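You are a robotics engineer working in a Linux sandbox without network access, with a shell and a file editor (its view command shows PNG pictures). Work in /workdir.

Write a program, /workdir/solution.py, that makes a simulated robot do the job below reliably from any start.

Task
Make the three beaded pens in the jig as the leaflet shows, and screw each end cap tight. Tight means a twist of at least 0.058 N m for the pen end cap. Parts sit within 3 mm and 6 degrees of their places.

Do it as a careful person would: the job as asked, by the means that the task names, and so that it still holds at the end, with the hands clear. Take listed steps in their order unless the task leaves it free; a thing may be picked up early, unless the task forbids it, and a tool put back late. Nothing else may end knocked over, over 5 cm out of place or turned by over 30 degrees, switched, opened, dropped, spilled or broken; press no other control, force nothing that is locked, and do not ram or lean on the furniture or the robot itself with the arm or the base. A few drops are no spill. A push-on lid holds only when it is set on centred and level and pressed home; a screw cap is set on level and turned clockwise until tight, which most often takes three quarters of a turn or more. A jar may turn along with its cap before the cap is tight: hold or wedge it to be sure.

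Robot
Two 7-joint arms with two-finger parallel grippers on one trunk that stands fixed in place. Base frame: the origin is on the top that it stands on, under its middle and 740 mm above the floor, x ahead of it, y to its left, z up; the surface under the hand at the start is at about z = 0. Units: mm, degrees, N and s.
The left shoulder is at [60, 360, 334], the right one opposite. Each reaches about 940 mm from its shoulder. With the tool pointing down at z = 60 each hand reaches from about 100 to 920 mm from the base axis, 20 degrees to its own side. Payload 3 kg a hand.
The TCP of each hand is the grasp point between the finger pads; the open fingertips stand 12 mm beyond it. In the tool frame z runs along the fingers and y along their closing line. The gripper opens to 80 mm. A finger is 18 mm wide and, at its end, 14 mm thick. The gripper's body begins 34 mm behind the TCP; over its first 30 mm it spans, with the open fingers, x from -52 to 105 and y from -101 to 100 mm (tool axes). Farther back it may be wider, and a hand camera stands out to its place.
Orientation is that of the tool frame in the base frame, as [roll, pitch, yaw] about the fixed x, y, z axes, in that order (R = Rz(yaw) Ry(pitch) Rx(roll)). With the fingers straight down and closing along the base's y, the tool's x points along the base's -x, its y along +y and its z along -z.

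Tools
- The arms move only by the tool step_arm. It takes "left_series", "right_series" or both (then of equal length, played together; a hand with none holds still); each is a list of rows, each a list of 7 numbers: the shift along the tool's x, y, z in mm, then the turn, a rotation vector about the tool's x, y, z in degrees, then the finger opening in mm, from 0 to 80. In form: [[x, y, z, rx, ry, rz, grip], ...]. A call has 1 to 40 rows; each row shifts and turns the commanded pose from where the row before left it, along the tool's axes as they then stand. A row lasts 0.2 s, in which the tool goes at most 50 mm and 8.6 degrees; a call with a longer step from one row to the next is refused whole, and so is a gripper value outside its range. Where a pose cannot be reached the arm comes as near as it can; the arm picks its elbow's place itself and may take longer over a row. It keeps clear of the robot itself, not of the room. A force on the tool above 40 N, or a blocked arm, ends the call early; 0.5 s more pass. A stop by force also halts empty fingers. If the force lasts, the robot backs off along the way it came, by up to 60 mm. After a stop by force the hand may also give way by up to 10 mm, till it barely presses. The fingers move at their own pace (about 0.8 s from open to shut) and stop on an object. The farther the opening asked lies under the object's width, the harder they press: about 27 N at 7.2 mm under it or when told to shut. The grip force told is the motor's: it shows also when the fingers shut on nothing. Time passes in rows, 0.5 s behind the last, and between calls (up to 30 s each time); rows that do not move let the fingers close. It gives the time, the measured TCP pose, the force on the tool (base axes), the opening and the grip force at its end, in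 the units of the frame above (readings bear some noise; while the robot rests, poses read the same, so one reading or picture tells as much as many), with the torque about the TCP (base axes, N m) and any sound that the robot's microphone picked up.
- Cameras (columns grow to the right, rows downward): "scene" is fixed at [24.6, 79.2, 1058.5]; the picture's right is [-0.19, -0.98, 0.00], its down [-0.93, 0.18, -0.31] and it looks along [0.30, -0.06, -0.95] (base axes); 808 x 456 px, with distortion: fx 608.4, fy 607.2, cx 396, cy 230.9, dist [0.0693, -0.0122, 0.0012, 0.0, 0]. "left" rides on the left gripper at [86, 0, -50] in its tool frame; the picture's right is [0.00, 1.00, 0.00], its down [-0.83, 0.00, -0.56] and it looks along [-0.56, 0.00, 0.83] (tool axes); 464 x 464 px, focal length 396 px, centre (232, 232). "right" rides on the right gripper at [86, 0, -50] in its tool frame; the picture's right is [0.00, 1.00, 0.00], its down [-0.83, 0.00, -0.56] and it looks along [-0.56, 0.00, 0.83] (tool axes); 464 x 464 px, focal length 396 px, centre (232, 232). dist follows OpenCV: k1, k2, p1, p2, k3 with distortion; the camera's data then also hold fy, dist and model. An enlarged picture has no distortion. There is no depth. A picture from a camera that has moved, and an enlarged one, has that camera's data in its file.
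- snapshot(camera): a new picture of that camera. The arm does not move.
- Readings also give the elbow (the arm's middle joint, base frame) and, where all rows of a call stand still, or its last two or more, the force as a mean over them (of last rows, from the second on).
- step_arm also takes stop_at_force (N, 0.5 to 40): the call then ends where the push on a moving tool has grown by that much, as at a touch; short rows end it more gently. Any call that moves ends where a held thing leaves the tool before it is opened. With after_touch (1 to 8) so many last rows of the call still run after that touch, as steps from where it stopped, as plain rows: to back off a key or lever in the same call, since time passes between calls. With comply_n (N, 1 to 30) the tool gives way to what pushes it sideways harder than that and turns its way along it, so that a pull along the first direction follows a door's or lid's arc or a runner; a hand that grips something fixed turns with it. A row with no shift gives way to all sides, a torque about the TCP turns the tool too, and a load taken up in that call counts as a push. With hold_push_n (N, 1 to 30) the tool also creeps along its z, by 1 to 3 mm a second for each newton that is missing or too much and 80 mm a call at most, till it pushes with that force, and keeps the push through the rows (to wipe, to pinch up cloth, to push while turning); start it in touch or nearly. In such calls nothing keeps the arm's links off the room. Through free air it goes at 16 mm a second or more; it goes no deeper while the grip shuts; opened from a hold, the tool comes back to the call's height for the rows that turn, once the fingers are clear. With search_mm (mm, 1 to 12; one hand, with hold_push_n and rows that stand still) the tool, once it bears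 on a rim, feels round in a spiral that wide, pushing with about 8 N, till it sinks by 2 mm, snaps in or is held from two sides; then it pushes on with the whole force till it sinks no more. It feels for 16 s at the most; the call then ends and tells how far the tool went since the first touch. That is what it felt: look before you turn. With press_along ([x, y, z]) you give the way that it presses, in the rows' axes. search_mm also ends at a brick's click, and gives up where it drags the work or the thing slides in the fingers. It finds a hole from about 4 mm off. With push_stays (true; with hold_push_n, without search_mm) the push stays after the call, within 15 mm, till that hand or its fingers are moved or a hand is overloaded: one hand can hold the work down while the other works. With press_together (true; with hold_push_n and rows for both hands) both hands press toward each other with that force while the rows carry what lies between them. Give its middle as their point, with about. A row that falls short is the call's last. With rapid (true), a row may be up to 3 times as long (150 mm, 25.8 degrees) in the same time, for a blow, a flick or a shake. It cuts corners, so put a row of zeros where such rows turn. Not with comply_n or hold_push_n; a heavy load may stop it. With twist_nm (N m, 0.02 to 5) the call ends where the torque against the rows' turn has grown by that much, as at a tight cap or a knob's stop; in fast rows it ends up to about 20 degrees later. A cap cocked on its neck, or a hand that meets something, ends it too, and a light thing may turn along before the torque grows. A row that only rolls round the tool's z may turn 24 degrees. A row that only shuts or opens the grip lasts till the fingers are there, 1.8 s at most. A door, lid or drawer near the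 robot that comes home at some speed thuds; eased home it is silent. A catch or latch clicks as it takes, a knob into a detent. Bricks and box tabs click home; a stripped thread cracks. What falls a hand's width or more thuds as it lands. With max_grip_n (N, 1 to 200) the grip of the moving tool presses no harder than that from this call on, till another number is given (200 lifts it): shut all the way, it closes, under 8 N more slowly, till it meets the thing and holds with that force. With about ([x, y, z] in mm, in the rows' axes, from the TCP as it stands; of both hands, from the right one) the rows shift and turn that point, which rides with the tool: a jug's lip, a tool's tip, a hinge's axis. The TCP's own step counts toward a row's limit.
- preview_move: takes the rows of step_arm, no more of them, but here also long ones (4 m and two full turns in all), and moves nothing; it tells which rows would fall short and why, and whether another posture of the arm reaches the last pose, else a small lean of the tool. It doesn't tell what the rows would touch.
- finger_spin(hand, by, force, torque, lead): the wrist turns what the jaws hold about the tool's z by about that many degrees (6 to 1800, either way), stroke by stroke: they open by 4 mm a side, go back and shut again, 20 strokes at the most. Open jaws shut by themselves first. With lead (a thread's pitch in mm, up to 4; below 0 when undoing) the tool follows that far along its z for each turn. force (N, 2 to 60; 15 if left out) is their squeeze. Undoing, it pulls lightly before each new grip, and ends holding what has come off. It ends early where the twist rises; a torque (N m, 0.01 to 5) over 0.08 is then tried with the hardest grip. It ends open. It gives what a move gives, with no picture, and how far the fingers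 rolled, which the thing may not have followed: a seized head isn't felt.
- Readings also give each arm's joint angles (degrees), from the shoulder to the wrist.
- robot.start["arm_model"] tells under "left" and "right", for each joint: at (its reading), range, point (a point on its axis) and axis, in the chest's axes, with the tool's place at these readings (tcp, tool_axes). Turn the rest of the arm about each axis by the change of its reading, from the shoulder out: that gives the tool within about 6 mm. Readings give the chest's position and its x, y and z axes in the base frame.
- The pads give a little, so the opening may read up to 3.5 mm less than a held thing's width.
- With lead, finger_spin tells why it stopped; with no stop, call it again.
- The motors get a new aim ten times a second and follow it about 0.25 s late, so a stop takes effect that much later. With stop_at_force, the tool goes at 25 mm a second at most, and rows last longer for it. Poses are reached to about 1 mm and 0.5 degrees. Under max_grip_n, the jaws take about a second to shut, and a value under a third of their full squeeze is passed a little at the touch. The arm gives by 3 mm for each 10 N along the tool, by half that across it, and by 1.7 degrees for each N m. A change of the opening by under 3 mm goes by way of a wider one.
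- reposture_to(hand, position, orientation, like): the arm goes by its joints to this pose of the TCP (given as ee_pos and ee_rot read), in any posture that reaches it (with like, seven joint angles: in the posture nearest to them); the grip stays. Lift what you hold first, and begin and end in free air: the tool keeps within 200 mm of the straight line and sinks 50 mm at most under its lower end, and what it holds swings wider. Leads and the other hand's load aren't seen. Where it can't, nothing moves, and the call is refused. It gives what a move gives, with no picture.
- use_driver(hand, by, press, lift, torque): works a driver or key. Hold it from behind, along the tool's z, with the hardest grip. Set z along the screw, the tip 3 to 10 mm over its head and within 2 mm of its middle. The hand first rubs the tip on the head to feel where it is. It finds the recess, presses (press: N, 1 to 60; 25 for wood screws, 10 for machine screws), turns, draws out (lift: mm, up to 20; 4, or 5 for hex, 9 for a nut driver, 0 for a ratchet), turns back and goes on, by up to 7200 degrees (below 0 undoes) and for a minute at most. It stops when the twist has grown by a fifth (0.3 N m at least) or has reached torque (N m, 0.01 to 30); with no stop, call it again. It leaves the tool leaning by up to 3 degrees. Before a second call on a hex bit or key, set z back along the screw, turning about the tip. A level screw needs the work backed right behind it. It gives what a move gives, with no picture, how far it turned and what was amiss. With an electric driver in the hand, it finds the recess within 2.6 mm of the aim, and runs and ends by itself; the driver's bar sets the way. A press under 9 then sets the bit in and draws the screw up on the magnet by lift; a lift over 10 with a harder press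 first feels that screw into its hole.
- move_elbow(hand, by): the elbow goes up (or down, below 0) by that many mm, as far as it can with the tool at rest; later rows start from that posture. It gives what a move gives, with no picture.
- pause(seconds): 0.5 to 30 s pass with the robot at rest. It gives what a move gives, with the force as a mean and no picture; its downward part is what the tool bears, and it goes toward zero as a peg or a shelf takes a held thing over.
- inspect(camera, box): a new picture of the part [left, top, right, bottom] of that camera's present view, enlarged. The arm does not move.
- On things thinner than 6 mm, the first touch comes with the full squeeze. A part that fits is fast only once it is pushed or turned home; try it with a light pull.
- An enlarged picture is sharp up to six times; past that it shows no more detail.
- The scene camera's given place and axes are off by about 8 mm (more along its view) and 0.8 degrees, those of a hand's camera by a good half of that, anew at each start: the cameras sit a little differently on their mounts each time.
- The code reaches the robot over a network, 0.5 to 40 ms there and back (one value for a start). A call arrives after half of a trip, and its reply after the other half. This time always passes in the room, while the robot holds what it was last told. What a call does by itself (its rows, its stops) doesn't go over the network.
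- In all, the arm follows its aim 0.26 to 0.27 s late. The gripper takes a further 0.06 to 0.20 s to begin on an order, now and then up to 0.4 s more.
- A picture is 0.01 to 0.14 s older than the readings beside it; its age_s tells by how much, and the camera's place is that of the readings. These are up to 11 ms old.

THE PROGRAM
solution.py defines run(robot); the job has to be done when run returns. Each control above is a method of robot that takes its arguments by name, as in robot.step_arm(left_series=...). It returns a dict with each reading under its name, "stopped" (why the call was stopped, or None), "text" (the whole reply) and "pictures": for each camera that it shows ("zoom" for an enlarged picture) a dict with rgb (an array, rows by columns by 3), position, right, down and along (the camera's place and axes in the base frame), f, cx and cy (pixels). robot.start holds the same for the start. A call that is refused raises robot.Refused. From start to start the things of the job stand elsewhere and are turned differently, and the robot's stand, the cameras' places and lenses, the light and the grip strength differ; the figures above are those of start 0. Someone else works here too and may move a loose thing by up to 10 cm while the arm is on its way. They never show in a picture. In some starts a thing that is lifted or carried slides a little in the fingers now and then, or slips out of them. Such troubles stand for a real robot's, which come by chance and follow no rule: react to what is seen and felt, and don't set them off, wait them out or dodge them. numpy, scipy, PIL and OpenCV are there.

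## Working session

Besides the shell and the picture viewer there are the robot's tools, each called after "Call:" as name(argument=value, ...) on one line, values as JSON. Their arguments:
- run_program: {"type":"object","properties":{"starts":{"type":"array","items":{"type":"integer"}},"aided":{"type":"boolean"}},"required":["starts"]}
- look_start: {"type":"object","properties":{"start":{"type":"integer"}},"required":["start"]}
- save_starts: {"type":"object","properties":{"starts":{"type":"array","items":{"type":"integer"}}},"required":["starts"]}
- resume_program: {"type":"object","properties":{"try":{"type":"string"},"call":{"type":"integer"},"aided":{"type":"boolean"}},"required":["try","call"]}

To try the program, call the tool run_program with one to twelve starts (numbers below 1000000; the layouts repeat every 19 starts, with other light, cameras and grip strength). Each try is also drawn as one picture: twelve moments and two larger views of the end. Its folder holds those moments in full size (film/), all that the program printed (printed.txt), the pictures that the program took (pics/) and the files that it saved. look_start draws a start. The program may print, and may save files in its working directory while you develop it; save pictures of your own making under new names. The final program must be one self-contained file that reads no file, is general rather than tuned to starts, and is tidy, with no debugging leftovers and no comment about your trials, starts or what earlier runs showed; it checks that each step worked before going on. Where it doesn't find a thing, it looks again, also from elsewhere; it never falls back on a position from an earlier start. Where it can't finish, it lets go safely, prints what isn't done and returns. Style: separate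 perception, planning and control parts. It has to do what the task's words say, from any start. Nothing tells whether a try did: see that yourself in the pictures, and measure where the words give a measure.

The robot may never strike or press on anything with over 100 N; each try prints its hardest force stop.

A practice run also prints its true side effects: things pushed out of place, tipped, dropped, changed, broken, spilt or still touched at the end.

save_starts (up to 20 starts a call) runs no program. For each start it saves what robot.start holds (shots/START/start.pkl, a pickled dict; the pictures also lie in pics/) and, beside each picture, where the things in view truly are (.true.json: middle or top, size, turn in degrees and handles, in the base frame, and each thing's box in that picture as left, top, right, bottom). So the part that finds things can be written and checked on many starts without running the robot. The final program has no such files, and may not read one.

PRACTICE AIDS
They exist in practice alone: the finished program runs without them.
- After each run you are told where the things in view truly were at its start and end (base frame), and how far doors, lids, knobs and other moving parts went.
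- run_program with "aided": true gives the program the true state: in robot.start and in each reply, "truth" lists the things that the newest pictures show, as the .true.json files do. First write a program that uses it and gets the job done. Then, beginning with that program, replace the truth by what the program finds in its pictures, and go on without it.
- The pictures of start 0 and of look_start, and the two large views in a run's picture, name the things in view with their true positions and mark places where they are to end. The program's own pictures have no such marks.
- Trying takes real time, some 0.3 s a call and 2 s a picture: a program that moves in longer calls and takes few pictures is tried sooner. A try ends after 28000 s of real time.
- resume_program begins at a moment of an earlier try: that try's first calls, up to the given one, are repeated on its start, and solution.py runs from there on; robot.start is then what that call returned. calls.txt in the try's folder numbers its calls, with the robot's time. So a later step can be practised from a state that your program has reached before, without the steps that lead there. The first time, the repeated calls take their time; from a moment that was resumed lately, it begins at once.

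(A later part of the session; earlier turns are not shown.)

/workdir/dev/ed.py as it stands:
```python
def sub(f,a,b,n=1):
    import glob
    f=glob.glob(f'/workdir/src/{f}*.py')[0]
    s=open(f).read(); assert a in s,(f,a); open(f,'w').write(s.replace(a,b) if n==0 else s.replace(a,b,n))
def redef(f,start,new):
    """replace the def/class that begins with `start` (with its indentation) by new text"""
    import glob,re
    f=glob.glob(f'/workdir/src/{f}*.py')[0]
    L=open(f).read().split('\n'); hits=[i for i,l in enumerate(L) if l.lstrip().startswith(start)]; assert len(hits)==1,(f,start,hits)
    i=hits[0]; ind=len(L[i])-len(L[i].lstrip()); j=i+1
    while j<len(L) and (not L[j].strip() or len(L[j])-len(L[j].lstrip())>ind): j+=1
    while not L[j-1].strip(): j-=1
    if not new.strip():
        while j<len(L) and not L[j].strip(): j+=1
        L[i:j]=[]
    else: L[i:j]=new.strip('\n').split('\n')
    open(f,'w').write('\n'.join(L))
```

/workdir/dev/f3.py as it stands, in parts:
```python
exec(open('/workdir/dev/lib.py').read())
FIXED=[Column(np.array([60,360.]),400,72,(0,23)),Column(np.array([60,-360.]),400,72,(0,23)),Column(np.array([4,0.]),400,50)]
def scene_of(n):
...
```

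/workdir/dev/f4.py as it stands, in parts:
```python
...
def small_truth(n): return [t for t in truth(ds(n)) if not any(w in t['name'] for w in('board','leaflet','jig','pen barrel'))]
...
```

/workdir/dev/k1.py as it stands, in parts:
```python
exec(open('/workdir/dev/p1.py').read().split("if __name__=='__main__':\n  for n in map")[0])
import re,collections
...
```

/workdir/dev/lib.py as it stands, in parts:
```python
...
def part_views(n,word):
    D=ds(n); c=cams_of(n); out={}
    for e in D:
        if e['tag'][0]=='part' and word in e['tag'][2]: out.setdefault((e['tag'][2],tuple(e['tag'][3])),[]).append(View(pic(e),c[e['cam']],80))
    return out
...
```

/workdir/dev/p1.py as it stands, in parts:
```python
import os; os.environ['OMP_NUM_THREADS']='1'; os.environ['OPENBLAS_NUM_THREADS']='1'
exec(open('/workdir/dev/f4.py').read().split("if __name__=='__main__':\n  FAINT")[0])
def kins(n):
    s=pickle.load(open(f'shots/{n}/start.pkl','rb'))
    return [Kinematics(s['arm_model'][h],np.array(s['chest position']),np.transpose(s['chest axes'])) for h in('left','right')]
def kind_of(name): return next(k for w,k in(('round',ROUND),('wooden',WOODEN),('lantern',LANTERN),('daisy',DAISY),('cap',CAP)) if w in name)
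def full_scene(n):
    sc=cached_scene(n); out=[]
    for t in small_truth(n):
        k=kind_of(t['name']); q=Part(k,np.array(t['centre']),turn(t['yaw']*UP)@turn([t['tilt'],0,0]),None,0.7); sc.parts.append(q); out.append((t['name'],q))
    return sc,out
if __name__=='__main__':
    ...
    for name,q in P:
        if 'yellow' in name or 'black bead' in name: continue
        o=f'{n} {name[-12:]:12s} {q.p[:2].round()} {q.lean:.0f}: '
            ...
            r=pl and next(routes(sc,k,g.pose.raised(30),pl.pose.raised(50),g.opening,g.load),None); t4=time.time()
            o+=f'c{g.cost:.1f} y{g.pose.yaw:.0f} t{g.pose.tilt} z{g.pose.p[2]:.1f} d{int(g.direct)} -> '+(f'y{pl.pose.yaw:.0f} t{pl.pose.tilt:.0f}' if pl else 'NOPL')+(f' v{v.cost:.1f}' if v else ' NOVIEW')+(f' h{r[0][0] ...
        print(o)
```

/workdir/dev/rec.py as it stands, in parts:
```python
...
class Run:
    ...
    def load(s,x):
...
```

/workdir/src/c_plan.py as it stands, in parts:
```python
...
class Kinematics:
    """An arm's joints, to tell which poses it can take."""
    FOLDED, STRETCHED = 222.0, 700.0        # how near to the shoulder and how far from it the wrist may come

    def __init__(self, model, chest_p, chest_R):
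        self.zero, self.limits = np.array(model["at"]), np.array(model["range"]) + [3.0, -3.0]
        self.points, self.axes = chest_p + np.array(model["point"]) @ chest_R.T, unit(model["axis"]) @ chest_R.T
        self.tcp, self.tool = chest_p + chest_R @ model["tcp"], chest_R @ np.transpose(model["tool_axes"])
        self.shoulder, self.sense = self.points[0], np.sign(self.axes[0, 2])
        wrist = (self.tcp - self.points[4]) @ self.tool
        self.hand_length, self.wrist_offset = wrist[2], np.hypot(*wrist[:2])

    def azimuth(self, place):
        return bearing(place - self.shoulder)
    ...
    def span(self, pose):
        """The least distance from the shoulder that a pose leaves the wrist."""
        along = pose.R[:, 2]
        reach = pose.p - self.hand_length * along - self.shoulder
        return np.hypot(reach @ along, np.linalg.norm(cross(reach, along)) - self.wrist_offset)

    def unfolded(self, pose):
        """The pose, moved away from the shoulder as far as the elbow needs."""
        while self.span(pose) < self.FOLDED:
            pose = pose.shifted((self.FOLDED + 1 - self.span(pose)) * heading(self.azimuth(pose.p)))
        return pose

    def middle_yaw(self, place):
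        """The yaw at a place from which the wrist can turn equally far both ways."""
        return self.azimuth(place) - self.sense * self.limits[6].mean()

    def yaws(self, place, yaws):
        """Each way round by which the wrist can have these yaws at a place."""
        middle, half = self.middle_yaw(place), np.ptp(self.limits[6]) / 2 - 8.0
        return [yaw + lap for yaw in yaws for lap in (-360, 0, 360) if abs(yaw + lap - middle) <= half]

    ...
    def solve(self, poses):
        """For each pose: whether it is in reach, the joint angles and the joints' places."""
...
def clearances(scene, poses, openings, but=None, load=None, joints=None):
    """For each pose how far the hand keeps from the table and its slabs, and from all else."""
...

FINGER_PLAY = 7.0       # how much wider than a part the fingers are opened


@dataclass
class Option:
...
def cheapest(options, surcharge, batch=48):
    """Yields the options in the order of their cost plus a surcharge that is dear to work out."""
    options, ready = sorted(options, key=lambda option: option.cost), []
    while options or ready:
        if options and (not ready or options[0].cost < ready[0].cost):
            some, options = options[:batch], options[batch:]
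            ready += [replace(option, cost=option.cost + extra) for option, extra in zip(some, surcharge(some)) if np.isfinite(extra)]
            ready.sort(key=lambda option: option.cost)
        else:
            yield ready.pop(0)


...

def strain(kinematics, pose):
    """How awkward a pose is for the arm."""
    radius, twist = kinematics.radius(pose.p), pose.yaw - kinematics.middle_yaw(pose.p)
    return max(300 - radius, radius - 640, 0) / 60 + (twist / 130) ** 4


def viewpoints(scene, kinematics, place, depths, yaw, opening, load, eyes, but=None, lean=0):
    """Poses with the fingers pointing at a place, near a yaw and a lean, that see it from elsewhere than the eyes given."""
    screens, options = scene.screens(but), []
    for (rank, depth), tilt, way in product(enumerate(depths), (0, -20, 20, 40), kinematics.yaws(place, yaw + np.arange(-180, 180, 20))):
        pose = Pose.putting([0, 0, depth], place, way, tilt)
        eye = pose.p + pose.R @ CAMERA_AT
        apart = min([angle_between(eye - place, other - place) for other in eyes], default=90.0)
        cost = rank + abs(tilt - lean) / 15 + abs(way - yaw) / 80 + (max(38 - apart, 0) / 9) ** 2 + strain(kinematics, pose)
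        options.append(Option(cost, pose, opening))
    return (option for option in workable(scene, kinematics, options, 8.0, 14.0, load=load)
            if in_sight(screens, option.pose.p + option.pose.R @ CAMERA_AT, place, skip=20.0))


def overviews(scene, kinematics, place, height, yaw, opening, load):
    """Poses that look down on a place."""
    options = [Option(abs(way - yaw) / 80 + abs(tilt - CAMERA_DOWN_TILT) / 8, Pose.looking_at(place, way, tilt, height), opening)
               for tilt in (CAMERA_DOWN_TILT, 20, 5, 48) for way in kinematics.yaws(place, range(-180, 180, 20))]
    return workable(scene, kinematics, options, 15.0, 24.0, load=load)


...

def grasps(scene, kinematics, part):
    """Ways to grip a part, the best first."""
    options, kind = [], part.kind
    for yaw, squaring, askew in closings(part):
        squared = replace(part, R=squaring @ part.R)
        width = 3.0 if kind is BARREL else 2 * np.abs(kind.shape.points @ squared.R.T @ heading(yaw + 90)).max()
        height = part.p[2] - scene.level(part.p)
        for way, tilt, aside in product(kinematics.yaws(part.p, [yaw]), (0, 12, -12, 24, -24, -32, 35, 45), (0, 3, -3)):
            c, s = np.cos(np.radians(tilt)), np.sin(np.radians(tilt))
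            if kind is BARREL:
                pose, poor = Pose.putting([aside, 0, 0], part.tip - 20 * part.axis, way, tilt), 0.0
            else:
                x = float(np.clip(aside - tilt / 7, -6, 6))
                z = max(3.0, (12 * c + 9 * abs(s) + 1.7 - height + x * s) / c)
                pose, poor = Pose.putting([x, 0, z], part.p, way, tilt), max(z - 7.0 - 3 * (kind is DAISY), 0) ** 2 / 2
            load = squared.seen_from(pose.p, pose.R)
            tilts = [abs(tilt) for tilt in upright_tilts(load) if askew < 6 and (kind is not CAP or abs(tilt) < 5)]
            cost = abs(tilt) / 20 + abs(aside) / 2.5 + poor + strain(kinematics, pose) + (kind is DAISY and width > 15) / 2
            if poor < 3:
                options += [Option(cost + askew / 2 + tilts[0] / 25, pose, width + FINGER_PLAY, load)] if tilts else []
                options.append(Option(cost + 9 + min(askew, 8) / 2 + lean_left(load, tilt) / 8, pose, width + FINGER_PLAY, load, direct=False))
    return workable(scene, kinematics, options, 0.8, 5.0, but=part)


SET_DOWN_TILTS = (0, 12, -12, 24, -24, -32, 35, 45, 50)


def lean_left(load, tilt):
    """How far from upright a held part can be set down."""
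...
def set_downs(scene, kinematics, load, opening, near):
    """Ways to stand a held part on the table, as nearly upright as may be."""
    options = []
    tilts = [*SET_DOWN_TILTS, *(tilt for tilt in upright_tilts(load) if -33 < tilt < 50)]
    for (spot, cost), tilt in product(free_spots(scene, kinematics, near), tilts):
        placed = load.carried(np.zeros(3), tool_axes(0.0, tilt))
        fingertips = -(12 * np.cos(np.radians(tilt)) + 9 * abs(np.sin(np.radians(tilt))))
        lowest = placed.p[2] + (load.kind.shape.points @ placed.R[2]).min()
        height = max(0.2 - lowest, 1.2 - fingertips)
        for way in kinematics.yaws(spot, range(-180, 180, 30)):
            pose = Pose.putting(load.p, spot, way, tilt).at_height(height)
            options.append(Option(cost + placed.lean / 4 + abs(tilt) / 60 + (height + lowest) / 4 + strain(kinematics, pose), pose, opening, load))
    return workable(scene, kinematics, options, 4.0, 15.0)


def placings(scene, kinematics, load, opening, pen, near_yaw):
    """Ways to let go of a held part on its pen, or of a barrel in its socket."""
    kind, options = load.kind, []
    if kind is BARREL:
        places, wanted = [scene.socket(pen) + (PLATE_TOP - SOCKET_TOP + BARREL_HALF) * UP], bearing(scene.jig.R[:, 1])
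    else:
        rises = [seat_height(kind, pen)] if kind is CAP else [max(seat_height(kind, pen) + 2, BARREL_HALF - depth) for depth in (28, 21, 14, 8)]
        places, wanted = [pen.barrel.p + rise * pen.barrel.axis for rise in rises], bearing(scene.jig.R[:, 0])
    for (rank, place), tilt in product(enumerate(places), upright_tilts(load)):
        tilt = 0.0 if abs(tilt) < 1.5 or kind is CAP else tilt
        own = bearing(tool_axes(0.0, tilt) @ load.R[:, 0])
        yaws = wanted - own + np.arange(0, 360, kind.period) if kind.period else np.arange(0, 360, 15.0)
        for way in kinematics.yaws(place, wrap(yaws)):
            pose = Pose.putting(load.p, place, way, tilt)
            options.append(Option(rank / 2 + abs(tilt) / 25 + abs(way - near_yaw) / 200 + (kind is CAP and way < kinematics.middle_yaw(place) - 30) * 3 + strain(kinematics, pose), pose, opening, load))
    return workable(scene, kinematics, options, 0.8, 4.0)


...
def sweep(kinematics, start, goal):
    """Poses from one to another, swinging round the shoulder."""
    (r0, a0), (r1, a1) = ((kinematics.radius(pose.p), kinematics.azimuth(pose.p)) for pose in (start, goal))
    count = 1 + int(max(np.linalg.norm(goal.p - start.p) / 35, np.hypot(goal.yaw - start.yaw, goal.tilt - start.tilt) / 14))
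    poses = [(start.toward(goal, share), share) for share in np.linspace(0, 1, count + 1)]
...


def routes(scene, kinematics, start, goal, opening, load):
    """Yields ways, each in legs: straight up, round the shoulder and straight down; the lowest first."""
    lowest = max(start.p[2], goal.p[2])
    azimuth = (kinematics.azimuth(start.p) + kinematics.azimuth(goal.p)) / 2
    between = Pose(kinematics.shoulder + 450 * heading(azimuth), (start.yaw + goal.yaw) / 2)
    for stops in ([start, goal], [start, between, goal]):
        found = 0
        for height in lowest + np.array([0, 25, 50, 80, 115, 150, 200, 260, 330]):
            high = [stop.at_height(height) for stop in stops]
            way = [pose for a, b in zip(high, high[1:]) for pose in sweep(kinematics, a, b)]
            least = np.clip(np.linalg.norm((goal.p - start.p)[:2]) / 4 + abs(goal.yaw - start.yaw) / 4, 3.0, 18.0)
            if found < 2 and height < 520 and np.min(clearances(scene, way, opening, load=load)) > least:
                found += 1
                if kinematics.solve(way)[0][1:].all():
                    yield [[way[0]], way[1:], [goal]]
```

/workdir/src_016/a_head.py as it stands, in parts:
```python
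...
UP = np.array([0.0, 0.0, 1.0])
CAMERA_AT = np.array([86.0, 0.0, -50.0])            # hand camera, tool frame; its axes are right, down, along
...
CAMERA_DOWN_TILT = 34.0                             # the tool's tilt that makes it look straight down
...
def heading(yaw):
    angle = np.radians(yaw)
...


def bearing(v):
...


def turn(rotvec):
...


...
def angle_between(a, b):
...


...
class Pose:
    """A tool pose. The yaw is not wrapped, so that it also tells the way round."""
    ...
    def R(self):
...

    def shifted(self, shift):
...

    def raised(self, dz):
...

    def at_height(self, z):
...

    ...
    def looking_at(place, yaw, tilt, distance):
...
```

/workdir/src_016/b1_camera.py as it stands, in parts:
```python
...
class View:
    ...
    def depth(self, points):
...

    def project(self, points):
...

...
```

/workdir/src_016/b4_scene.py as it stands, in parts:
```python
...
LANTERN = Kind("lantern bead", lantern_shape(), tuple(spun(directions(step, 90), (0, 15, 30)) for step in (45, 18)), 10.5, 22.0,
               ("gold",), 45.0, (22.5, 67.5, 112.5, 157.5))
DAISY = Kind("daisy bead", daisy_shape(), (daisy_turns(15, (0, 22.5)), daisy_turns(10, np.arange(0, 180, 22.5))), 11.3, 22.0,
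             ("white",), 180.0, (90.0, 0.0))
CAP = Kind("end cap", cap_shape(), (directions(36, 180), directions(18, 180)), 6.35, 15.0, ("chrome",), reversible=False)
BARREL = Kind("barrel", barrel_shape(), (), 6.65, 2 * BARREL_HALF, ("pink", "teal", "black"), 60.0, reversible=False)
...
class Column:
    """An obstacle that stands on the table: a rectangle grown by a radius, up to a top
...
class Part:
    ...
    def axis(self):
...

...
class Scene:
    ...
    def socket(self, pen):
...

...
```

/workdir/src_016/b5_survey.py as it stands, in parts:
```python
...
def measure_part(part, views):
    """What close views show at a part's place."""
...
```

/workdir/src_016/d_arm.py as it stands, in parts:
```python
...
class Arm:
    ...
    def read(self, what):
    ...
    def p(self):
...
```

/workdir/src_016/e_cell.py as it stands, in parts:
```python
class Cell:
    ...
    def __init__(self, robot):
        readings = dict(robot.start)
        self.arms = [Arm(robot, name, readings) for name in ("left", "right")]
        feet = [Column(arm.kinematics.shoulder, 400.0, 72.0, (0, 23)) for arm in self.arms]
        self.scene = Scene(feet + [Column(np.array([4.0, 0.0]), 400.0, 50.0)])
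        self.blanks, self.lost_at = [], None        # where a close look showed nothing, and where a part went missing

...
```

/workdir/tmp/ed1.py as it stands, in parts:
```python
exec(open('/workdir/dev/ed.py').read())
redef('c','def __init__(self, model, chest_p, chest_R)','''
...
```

```bash
cd /workdir && cat > tmp/ed2.py <<'E'
exec(open('/workdir/dev/ed.py').read())
sub('c','''    FOLDED, STRETCHED = 222.0, 700.0        # how near to the shoulder and how far from it the wrist may come
''','''    FOLDED, APART = 222.0, 265.0        # how near the wrist may come to its own shoulder, and to the other upper arm
''')
sub('c','''        self.hand_length, self.wrist_offset = wrist[2], np.hypot(*wrist[:2])
''','''        self.hand_length, self.wrist_offset = wrist[2], np.hypot(*wrist[:2])
        self.other_arm = self.shoulder * [1, -1, 1] + 115 * UP
''')
redef('c','def unfolded(self, pose)','''
    def crowding(self, pose):
        """By how much a pose brings the wrist too near its own shoulder, and the other arm."""
        apart = pose.p - self.hand_length * pose.R[:, 2] - self.other_arm
        return self.FOLDED - self.span(pose), self.APART - np.linalg.norm([*apart[:2], min(apart[2], 0.0)])

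    def eased(self, pose):
        """The pose, moved away from the shoulders as far as the wrist needs."""
        for _ in range(12):
            own, other = np.maximum(self.crowding(pose), 0.0)
            if own + other < 0.5:
                break
            pose = pose.shifted(own * heading(self.azimuth(pose.p)) + other * heading(bearing(pose.p - self.other_arm)))
        return pose
''')
redef('c','def strain(kinematics, pose)','''
def strain(kinematics, pose, lift=0.0):
    """How awkward a pose, from which the hand has to rise straight, is for the arm."""
    crowding = max(*kinematics.crowding(pose), *kinematics.crowding(pose.raised(lift)))
    twist, stretch = pose.yaw - kinematics.middle_yaw(pose.p), kinematics.span(pose) - 600
    return np.inf if crowding > 0 else max(crowding + 20, 0) / 20 + max(stretch, 0) / 40 + (twist / 130) ** 4
''')
sub('c','''    options, ready = sorted(options, key=lambda option: option.cost), []''','''    options, ready = sorted((option for option in options if np.isfinite(option.cost)), key=lambda option: option.cost), []''')
redef('c','def routes(scene','''
def routes(scene, kinematics, start, goal, opening, load):
    """Yields ways, each in legs: up, round the shoulder and down; the lowest first."""
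    def shaft(pose, height):
        return [kinematics.eased(pose.at_height(z)) for z in np.linspace(pose.p[2], height, 2 + int((height - pose.p[2]) / 20))[1:]]

    def free(poses, least):
        return not poses or np.min(clearances(scene, poses, opening, load=load)) > least

    azimuth = (kinematics.azimuth(start.p) + kinematics.azimuth(goal.p)) / 2
    between = Pose(kinematics.shoulder + 450 * heading(azimuth), (start.yaw + goal.yaw) / 2)
    least = np.clip(np.linalg.norm((goal.p - start.p)[:2]) / 4 + abs(goal.yaw - start.yaw) / 4, 3.0, 18.0)
    for detour in ([], [between]):
        found = 0
        for height in max(start.p[2], goal.p[2]) + np.array([0, 25, 50, 80, 115, 150, 200, 260, 330]):
            up, down = shaft(start, height), shaft(goal, height)
            stops = [up[-1], *(stop.at_height(height) for stop in detour), down[-1]]
            way = [kinematics.eased(pose) for a, b in zip(stops, stops[1:]) for pose in sweep(kinematics, a, b)[1:]]
            slanted = [pose for end, leg in ((start, up), (goal, down)) for pose in leg if np.linalg.norm((pose.p - end.p)[:2]) > 2]
            if found < 2 and height < 520 and free([up[-1], *way], least) and free(slanted, 3.0):
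                found += 1
                if kinematics.solve(way)[0].all():
                    yield [up, way, [*down[-2::-1], goal]]
''')
sub('c',"(0, 12, -12, 24, -24, -32, 35, 45), (0, 3, -3))","TILTS, (0, 3, -3))")
sub('c',"SET_DOWN_TILTS = (0, 12, -12, 24, -24, -32, 35, 45, 50)\n\n\n","")
sub('c',"SET_DOWN_TILTS","TILTS",0)
sub('c',"FINGER_PLAY = 7.0       # how much wider than a part the fingers are opened\n","""FINGER_PLAY = 7.0                                   # how much wider than a part the fingers are opened
TILTS = (0, 12, -12, 24, -24, -32, 35, 45, 50)      # at which the hand can work on the table
""")
sub('c',"if askew < 6 and (kind is not CAP or abs(tilt) < 5)]","if askew < 6]")
sub('c',"poor + strain(kinematics, pose) +","poor + strain(kinematics, pose, clear_height(part)) +")
sub('c',"cost + askew / 2 + tilts[0] / 25,","cost + askew / 2 + tilts[0] / 25 + 2 * (kind is CAP and tilts[0] > 5),")
sub('c',"part.tip - 20 * part.axis","part.tip - 25 * part.axis")
sub('c','def grasps(scene','''def clear_height(part):
    """How far a part is lifted to be clear of its peg or holder."""
    return 45.0 if part.kind is BARREL else 25.0


def grasps(scene''')
sub('c',"(height + lowest) / 4 + strain(kinematics, pose)","(height + lowest) / 4 + strain(kinematics, pose, 30)")
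sub('c',"tilt = 0.0 if abs(tilt) < 1.5 or kind is CAP else tilt","tilt = 0.0 if abs(tilt) < (5.0 if kind is CAP else 1.5) else tilt")
sub('c',"* 3 + strain(kinematics, pose)","* 3 + strain(kinematics, pose, 50)")
sub('c',"(0, -20, 20, 40), kinematics.yaws(place, yaw + np.arange(-180, 180, 20))","(0, -20, 20, 40, -35, 55), kinematics.yaws(place, yaw + np.arange(-180, 180, 20))")
sub('c',"options = [Option(abs(way - yaw) / 80 + abs(tilt - CAMERA_DOWN_TILT) / 8, Pose.looking_at(place, way, tilt, height), opening)\n               for tilt in (CAMERA_DOWN_TILT, 20, 5, 48) for way in kinematics.yaws(place, range(-180, 180, 20))]",
"poses = [Pose.looking_at(place, way, tilt, height) for tilt in (CAMERA_DOWN_TILT, 20, 5, 48) for way in kinematics.yaws(place, range(-180, 180, 20))]\n    options = [Option(abs(pose.yaw - yaw) / 80 + abs(pose.tilt - CAMERA_DOWN_TILT) / 8 + strain(kinematics, pose), pose, opening) for pose in poses]")
sub('e',"Column(arm.kinematics.shoulder, 400.0, 72.0, (0, 23))","Column(arm.kinematics.shoulder, 400.0, 97.0)")
E
python3 tmp/ed2.py; sed -i 's/Column(np.array(\[60,360.\]),400,72,(0,23)),Column(np.array(\[60,-360.\]),400,72,(0,23))/Column(np.array([60,360.]),400,97),Column(np.array([60,-360.]),400,97)/' dev/f3.py
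cat > dev/p2.py <<'E'
exec(open('/workdir/dev/p1.py').read().split("if __name__=='__main__':\n  for n in map")[0])
for n in map(int,sys.argv[1:]):
    sc,P=full_scene(n); KK=kins(n); P+=[('barrel',q) for q in sc.parts[:3]]
    pen=sc.pens[1]
    for name,q in P:
        if 'yellow' in name or 'black bead' in name: continue
        pen.barrel=None if q.kind is BARREL else Part(BARREL,sc.socket(pen)+[0,0,33],np.eye(3),None)
        o=f'{n} {name.replace(" bead","")[-8:]:8s} {q.p[:2].round()} {q.lean:.0f}: '; good=False
        for k in KK:
            g=next(grasps(sc,k,q),None)
            if not g: o+=f'none | '; continue
            pl=next(placings(sc,k,g.load,g.opening,pen,g.pose.yaw),None)
            eyes=[]; at=q.p if q.kind is not BARREL else q.tip; vs=''
            for i in range(2):
                v=next(viewpoints(sc,k,at,(110,180,260) if q.kind is not BARREL else (45,90),0,20,None,eyes,q),None)
                if v: eyes.append(v.pose.p+v.pose.R@CAMERA_AT)
            vs=f' v{angle_between(eyes[0]-at,eyes[1]-at):.0f}' if len(eyes)==2 else ' NOVIEW'
            r=pl and next(routes(sc,k,g.pose.raised(30),pl.pose.raised(50),g.opening,g.load),None)
            o+=f'c{g.cost:.1f} y{g.pose.yaw:.0f} t{g.pose.tilt} d{int(g.direct)} -> '+(f'y{pl.pose.yaw:.0f} t{pl.pose.tilt:.0f}' if pl else 'NOPL')+vs+(f' h{r[0][-1].p[2]:.0f}' if r else ' NOROUTE')+' | '
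            good|=bool(g.cost<3.5 and pl and r and len(eyes)==2 and angle_between(eyes[0]-at,eyes[1]-at)>25)
        if not good: print(o)
E
(python3 dev/p2.py 0 2 4 8 9 10 > tmp/o1 2>&1 & python3 dev/p2.py 11 13 14 16 17 18 > tmp/o2 2>&1; wait); cat tmp/o1 tmp/o2
```

```text
0 daisy    [447. 333.] 0: none | none | 
0  lantern [213. 395.] 0: c4.1 y10 t45 d1 -> y-23 t45 v58 h203 | c3.8 y190 t-12 d1 -> y157 t-12 v70 h201 | 
4 ound red [261. 382.] 81: c4.8 y-25 t35 d1 -> y-120 t-64 v64 h196 | c6.7 y155 t-12 d1 -> y150 t-93 v55 h180 | 
4 d purple [216. 273.] 81: c18.9 y0 t45 d0 -> y-120 t-54 v52 h196 | c5.3 y162 t0 d1 -> y165 t-81 v50 h201 | 
9 daisy    [318. 168.] 90: c4.3 y-135 t-12 d1 -> NOPL v35 NOROUTE | c4.3 y45 t12 d1 -> y242 t-78 v35 h197 | 
9 und pink [401.  86.] 0: c3.8 y-90 t-12 d1 -> y-90 t-12 v35 h205 | c3.8 y90 t12 d1 -> y90 t12 v35 h205 | 
9  lantern [329. 368.] 90: c5.8 y-78 t24 d1 -> y-141 t-66 v53 h196 | c6.1 y102 t-24 d1 -> y84 t66 v40 h196 | 
10 nd green [381. -13.] 44: none | none | 
10 d orange [225. 289.] 0: c4.2 y-75 t45 d1 -> y-45 t45 v52 h207 | c0.7 y120 t0 d1 -> NOPL v50 NOROUTE | 
10 und blue [150. 256.] 0: c4.6 y-75 t50 d1 -> y-30 t50 v52 h331 | c3.5 y120 t-24 d1 -> y180 t-24 v43 h206 | 
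10  end cap [ 240. -375.] 0: c9.6 y30 t0 d1 -> y-30 t0 v41 NOROUTE | none | 
10  end cap [ 379. -496.] 161: none | c22.2 y-45 t50 d0 -> NOPL v35 NOROUTE | 
11 daisy    [219. 300.] 90: none | none | 
13 und pink [453. 233.] 81: c18.6 y-165 t0 d0 -> y-165 t80 v35 h198 | c19.3 y195 t0 d0 -> y165 t80 v35 h198 | 
13  end cap [ 126. -254.] 0: c4.9 y-150 t-32 d1 -> y-120 t-32 v40 h212 | c10.3 y105 t50 d1 -> y105 t50 v45 h471 | 
14 daisy    [296. 354.] 62: none | none | 
14  end cap [ 308. -412.] 0: c5.5 y-90 t-12 d1 -> y-90 t-12 v29 h210 | c4.3 y15 t24 d1 -> y75 t24 v50 h211 | 
16  end cap [ 201. -298.] 90: c20.9 y-179 t-12 d0 -> NOPL v53 NOROUTE | c25.8 y15 t45 d0 -> NOPL v52 NOROUTE | 
16  end cap [ 247. -417.] 0: c3.4 y-135 t0 d1 -> y-135 t0 v55 NOROUTE | c5.7 y-45 t35 d1 -> y60 t35 v63 h212 | 
16  end cap [ 278. -467.] 0: c7.6 y-60 t-24 d1 -> y-60 t-24 v33 NOROUTE | c4.3 y-15 t24 d1 -> y60 t24 v50 h211 | 
17 und pink [413.   5.] 81: c4.6 y-41 t12 d1 -> y-135 t93 v35 h198 | c5.6 y-41 t12 d1 -> y75 t93 v35 h198 | 
17 d orange [462. 200.] 62: c17.2 y-165 t0 d0 -> y-165 t58 v35 h200 | c17.5 y195 t0 d0 -> y165 t58 v35 h200 | 
17  end cap [ 192. -374.] 0: c6.0 y-150 t-24 d1 -> y-120 t-24 v36 h211 | c10.8 y30 t45 d1 -> y60 t45 v54 h471 | 
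18 d orange [406. 449.] 62: c16.3 y-75 t0 d0 -> y-75 t59 v35 h200 | c27.3 y225 t45 d0 -> y165 t49 v36 h206 | 
```

```bash
cd /workdir && cat > dev/mkparts.py <<'E'
exec(open('/workdir/dev/p1.py').read().split("if __name__=='__main__':\n  for n in map")[0])
for n in map(int,sys.argv[1:]):
    out=[]; PV=part_views(n,'')
    for t in small_truth(n):
        k=kind_of(t['name']); q=Part(k,np.array(t['centre'],float),turn(t['yaw']*UP)@turn([t['tilt'],0,0]),None,0.7)
        V=[v for (nm,c),v in PV.items() if np.linalg.norm(np.array(c)[:2]-q.p[:2])<3]
        if V and (t['tilt']>3 or k in(DAISY,LANTERN)):
            m=measure_part(q,V[0][:3])
            if m and m.kind is k: q=m
            print(n,t['name'],t['centre'],t['tilt'],t['yaw'],m and (m.kind.name,round(m.lean),round(m.support,2),m.axis.round(2)))
        out.append((t['name'],k.name,q.p,q.R))
    pickle.dump(out,open(f'tmp/parts{n}.pkl','wb'))
E
(python3 dev/mkparts.py 0 2 4 8 9 10 > tmp/o1 2>&1 & python3 dev/mkparts.py 11 13 14 16 17 18 > tmp/o2 2>&1; wait); cat tmp/o1 tmp/o2 | awk '$0 !~ /\] 0 /'
```

```text
2 daisy bead [198.0, 188.0, 11.0] 180 -161.0 ('daisy bead', 0, np.float64(0.57), array([0., 0., 1.]))
2 round orange bead [196.0, 289.0, 7.0] 180 -39.0 ('round bead', 0, np.float64(0.82), array([-0., -0.,  1.]))
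4 round orange bead [483.0, 337.0, 8.0] 45 -171.0 ('round bead', 45, np.float64(0.78), array([-0.66,  0.24,  0.71]))
4 round red bead [261.0, 382.0, 16.0] 81 -115.0 ('round bead', 81, np.float64(0.79), array([ 0.91, -0.37,  0.16]))
4 round purple bead [216.0, 273.0, 8.0] 99 72.0 ('round bead', 79, np.float64(0.67), array([ 0.95, -0.26,  0.19]))
8 daisy bead [247.0, 69.0, 11.0] 180 -83.0 ('daisy bead', 0, np.float64(0.71), array([-0.,  0.,  1.]))
8 round blue bead [398.0, 382.0, 8.0] 81 -36.0 ('round bead', 83, np.float64(0.84), array([-0.26, -0.96,  0.13]))
9 daisy bead [318.0, 168.0, 13.0] 90 -45.0 ('daisy bead', 90, np.float64(0.55), array([ 0.71,  0.7 , -0.  ]))
9 round blue bead [482.0, 237.0, 8.0] 135 134.0 ('round bead', 45, np.float64(0.58), array([-0.68,  0.18,  0.71]))
9 gold lantern bead [329.0, 368.0, 10.0] 90 12.0 ('lantern bead', 89, np.float64(0.55), array([ 0.22, -0.98,  0.02]))
10 round green bead [381.0, -13.0, 8.0] 44 -168.0 ('round bead', 45, np.float64(0.67), array([-0.33,  0.62,  0.71]))
10 gold lantern bead [150.0, 61.0, 10.0] 54 -75.0 ('lantern bead', 56, np.float64(0.61), array([-0.32, -0.76,  0.56]))
10 pen end cap [379.0, -496.0, 7.0] 161 58.0 ('end cap', 164, np.float64(0.65), array([-0.26,  0.08, -0.96]))
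11 daisy bead [219.0, 300.0, 11.0] 90 -165.0 ('daisy bead', 46, np.float64(0.51), array([ 0.7 ,  0.19, -0.69]))
13 round pink bead [453.0, 233.0, 8.0] 81 136.0 ('round bead', 81, np.float64(0.7), array([0.63, 0.76, 0.16]))
14 daisy bead [296.0, 354.0, 11.0] 62 -63.0 ('daisy bead', 61, np.float64(0.63), array([-0.39,  0.78,  0.49]))
14 round red bead [337.0, 30.0, 8.0] 99 -33.0 ('round bead', 79, np.float64(0.74), array([0.2 , 0.96, 0.18]))
16 pen end cap [201.0, -298.0, 6.0] 90 -89.0 ('end cap', 87, np.float64(0.53), array([1.  , 0.02, 0.04]))
17 round pink bead [413.0, 5.0, 8.0] 81 -131.0 ('round bead', 79, np.float64(0.68), array([-0.93,  0.31,  0.2 ]))
17 round orange bead [462.0, 200.0, 8.0] 118 -45.0 ('round bead', 62, np.float64(0.67), array([-0.88,  0.02,  0.47]))
18 round orange bead [406.0, 449.0, 8.0] 62 -137.0 ('round bead', 61, np.float64(0.7), array([-0.71,  0.51,  0.48]))
```

```bash
cd /workdir && cat mont.py; cat > dev/d1.py <<'E'
exec(open('/workdir/dev/p1.py').read().split("if __name__=='__main__':\n  for n in map")[0])
ims=[]
for n in (11,14,9,0):
    for (nm,c),V in part_views(n,'daisy').items():
        for v in V[:4]:
            c0=v.project(np.array(c)); s=v.f/v.depth(np.array(c))*20
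            M=np.float32([[150/s,0,150-c0[0]*150/s],[0,150/s,150-c0[1]*150/s]]); ims.append(cv2.warpAffine(v.rgb,M,(300,300),flags=cv2.INTER_CUBIC)[:,:,::-1])
        while len(ims)%4: ims.append(ims[-1]*0)
cv2.imwrite('tmp/a.png',np.vstack([np.hstack(ims[i:i+4]) for i in range(0,len(ims),4)]))
E
python3 dev/d1.py
```

```text
import sys,cv2,glob,numpy as np,os
def mont(files,out,cols=3,h=464,label=True):
    ims=[]
    for f in files:
        im=cv2.imread(f) if isinstance(f,str) else f
        s=h/im.shape[0]; im=cv2.resize(im,(int(im.shape[1]*s),h),interpolation=cv2.INTER_AREA if s<1 else cv2.INTER_CUBIC)
        if isinstance(f,str) and label: cv2.putText(im,os.path.basename(f)[:-4],(3,14),0,0.5,(0,255,255),1)
        ims.append(im)
    rows=[np.hstack(ims[i:i+cols]) for i in range(0,len(ims),cols)]
    W=max(r.shape[1] for r in rows)
    cv2.imwrite(out,np.vstack([np.pad(r,((0,0),(0,W-r.shape[1]),(0,0))) for r in rows]))
if __name__=='__main__':
    d=sys.argv[1]
    if not os.path.isdir(d): d=sorted(glob.glob('/workdir/runs/*'))[-1] if d=='last' else glob.glob(f'/workdir/runs/{d}*')[0]
    cols=int(sys.argv[2]); h=int(sys.argv[3]); fs=[]
    for p in sys.argv[4:]: fs+=sorted(glob.glob(f'{d}/pics/{p}*.png')) or sorted(glob.glob(f'{d}/{p}*.png'))
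    mont(fs,'/workdir/tmp/a.png',cols,h)
```

View /workdir/tmp/a.png

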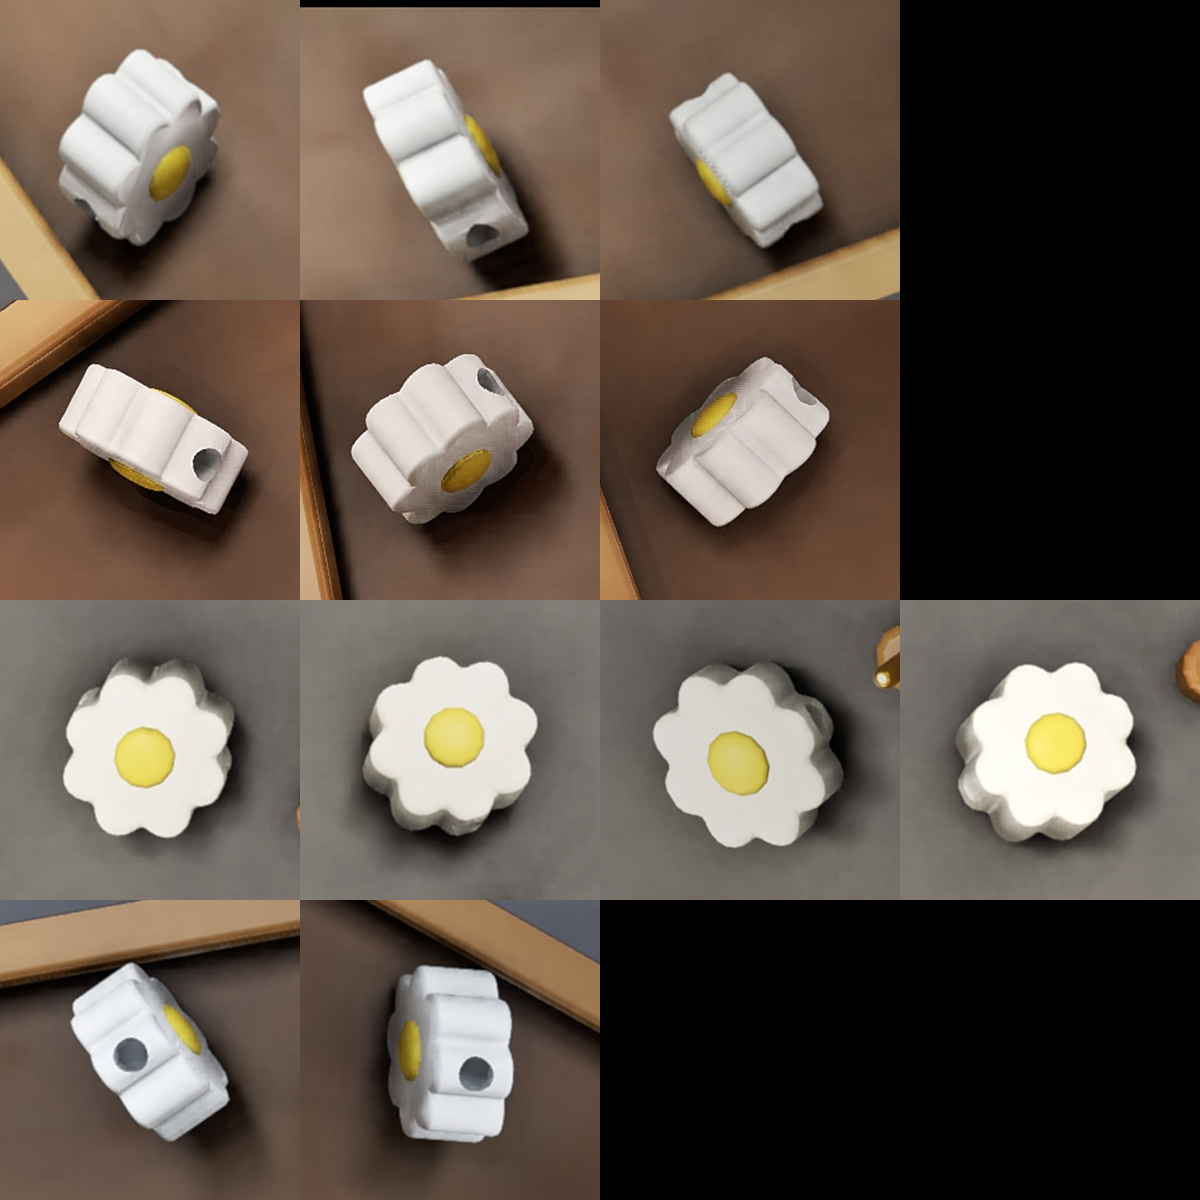

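```bash
cd /workdir && python3 - <<'E'
s=open('dev/p1.py').read()
a=s.index("    for t in small_truth(n):"); b=s.index("    return sc,out")
s=s[:a]+"""    for name,kn,p,R in pickle.load(open(f'tmp/parts{n}.pkl','rb')):
        q=Part(kind_of(name),p,R,None,0.7)
        if n==11 and q.kind is DAISY: q.R=min((R@turn([0,a,0]) for a in(0,45,90,135)),key=lambda R:abs(R[2,2]))
        sc.parts.append(q); out.append((name,q))
"""+s[b:]
open('dev/p1.py','w').write(s)
E
cat > dev/p3.py <<'E'
exec(open('/workdir/dev/p1.py').read().split("if __name__=='__main__':\n  for n in map")[0])
n=int(sys.argv[1]); sc,P=full_scene(n); KK=kins(n); q=[q for nm,q in P if sys.argv[2] in nm][int(sys.argv[3]) if len(sys.argv)>3 else 0]
print(q.p,q.axis,'jig',sc.jig.p,bearing(sc.jig.R[:,0]),'peg',sc.peg_board.p,'leaf',sc.leaflet.p)
def spy(scene,k,options,*a,**kw):
    options=[o for o in options if np.isfinite(o.cost)]
    if not options: print('no finite'); return iter([])
    poses=[o.pose for o in options]; ok,_,J=k.solve(poses); fl,re=clearances(scene,poses,[o.opening for o in options],q,None,J)
    for i in np.argsort(-np.minimum(fl,re)+100*~ok)[:5]: print('  ',ok[i],'floor %.1f rest %.1f'%(fl[i],re[i]),poses[i].p.round(1),round(poses[i].yaw),poses[i].tilt,'cost %.1f'%options[i].cost,options[i].direct,round(options[i].opening,1))
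    return iter([])
workable=spy
for k in KK: print('arm'); list(grasps(sc,k,q))
E
python3 dev/p3.py 0 daisy; python3 dev/p3.py 10 green;  python3 dev/p3.py 11 daisy; python3 dev/p3.py 14 daisy
```

```text
[447.21 333.64  13.52] [ 0. -0.  1.] jig [335.18  10.05  -0.  ] -90.00384920455403 peg [335.27 264.92  -0.  ] leaf [474.77 -14.99   0.  ]
arm
   True floor 2.3 rest 2.3 [450.1 335.   19.4] -155 35 cost 12.4 False 16.6
   True floor 2.3 rest 2.3 [450.1 335.   19.4] -155 35 cost 4.8 True 16.6
   True floor 1.9 rest 12.6 [451.1 335.4  18.7] -155 24 cost 11.9 False 16.6
   True floor 1.9 rest 12.6 [451.1 335.4  18.7] -155 24 cost 3.8 True 16.6
   True floor 1.5 rest 1.9 [449.4 334.6  18.8] -155 35 cost 3.6 True 16.6
arm
   True floor 2.3 rest 2.3 [450.1 335.   19.4] 205 35 cost 13.5 False 16.6
   True floor 2.3 rest 2.3 [450.1 335.   19.4] 205 35 cost 5.9 True 16.6
   True floor 1.9 rest 12.6 [451.1 335.4  18.7] 205 24 cost 13.4 False 16.6
   True floor 1.9 rest 12.6 [451.1 335.4  18.7] 205 24 cost 5.3 True 16.6
   True floor 1.5 rest 1.9 [449.4 334.6  18.8] 205 35 cost 4.7 True 16.6
[381.47 -13.55   7.8 ] [-0.33  0.62  0.71] jig [ 239.12 -139.3    -0.  ] 139.6812710242576 peg [285.12 114.57  -0.  ] leaf [ 410.91 -167.89    0.  ]
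arm
   True floor -0.1 rest 2.9 [383.9 -14.9  16.3] -210 24 cost 18.8 False 23.4
   True floor -1.1 rest 1.6 [384.3 -15.2  15.3] -30 -12 cost 17.6 False 23.4
   True floor -1.5 rest 2.0 [381.2 -13.5  16.5] -195 45 cost 19.5 False 23.5
   True floor -1.5 rest 2.0 [381.2 -13.5  16.5] -195 45 cost 20.7 False 23.5
   True floor -2.0 rest 4.2 [382.5 -13.8  16.7] -195 35 cost 20.2 False 23.5
arm
   True floor -0.1 rest 2.9 [383.9 -14.9  16.3] 150 24 cost 18.2 False 23.4
   True floor -0.4 rest 5.5 [381.2 -13.4  16.5] 150 45 cost 19.3 False 23.4
   True floor -0.4 rest 5.5 [381.2 -13.4  16.5] 150 45 cost 18.1 False 23.4
   True floor -0.7 rest 4.8 [382.4 -14.1  16.7] 150 35 cost 18.8 False 23.4
   True floor -0.7 rest 5.4 [381.4 -13.5  16.7] 150 35 cost 17.6 False 23.4
[220.04 298.98  10.76] [-0.96 -0.27 -0.03] jig [335.47 -40.54  -0.  ] -90.03032429145497 peg [335.7  214.37  -0.  ] leaf [476.68 -27.4    0.  ]
arm
   True floor 1.7 rest 1.0 [220.9 299.2  16.5] 16 45 cost 14.1 False 16.6
   True floor 1.7 rest 1.0 [220.9 299.2  16.5] 16 45 cost 5.4 True 16.6
   True floor 2.3 rest 0.3 [218.  298.4  17.1] 16 45 cost 12.9 False 16.6
   True floor 2.3 rest 0.3 [218.  298.4  17.1] 16 45 cost 4.2 True 16.6
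   True floor 2.3 rest 0.3 [218.  298.4  17.1] 16 45 cost 5.4 True 16.6
arm
   True floor 1.7 rest 11.6 [222.  299.5  16.3] 16 24 cost 6.6 True 16.6
   True floor 1.7 rest 11.6 [222.  299.5  16.3] 16 24 cost 17.1 False 16.6
   True floor 1.7 rest 9.1 [216.1 297.9  16.3] 16 24 cost 17.0 False 16.6
   True floor 1.7 rest 9.1 [216.1 297.9  16.3] 16 24 cost 6.6 True 16.6
   True floor 1.7 rest 10.5 [218.8 298.6  16.3] 16 24 cost 5.4 True 16.6
[294.55 353.26  11.11] [-0.39  0.78  0.49] jig [306.43 -77.46  -0.  ] -174.41759860437386 peg [334.1  214.59  -0.  ] leaf [477.15 -63.55   0.  ]
arm
   True floor 2.0 rest -2.0 [293.1 356.1  17. ] -63 35 cost 17.6 False 16.6
   True floor 2.0 rest -2.0 [293.1 356.1  17. ] -63 35 cost 6.3 True 16.6
   True floor 1.7 rest -2.5 [293.6 355.2  16.7] -63 35 cost 5.1 True 16.6
   True floor 1.7 rest -2.5 [293.6 355.2  16.7] -63 35 cost 16.4 False 16.6
   True floor 1.7 rest -2.9 [295.2 352.   16.7] -63 35 cost 17.6 False 16.6
arm
   True floor 2.1 rest 25.0 [293.2 355.9  14.1] 117 0 cost 15.6 False 16.6
   True floor 2.1 rest 25.0 [293.2 355.9  14.1] 117 0 cost 5.5 True 16.6
   True floor 1.7 rest 18.0 [292.8 356.8  15.3] 117 -12 cost 5.9 True 16.6
   True floor 1.7 rest 18.0 [292.8 356.8  15.3] 117 -12 cost 17.1 False 16.6
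   True floor 1.7 rest 16.7 [294.2 354.   15.3] 117 -12 cost 4.7 True 16.6
```

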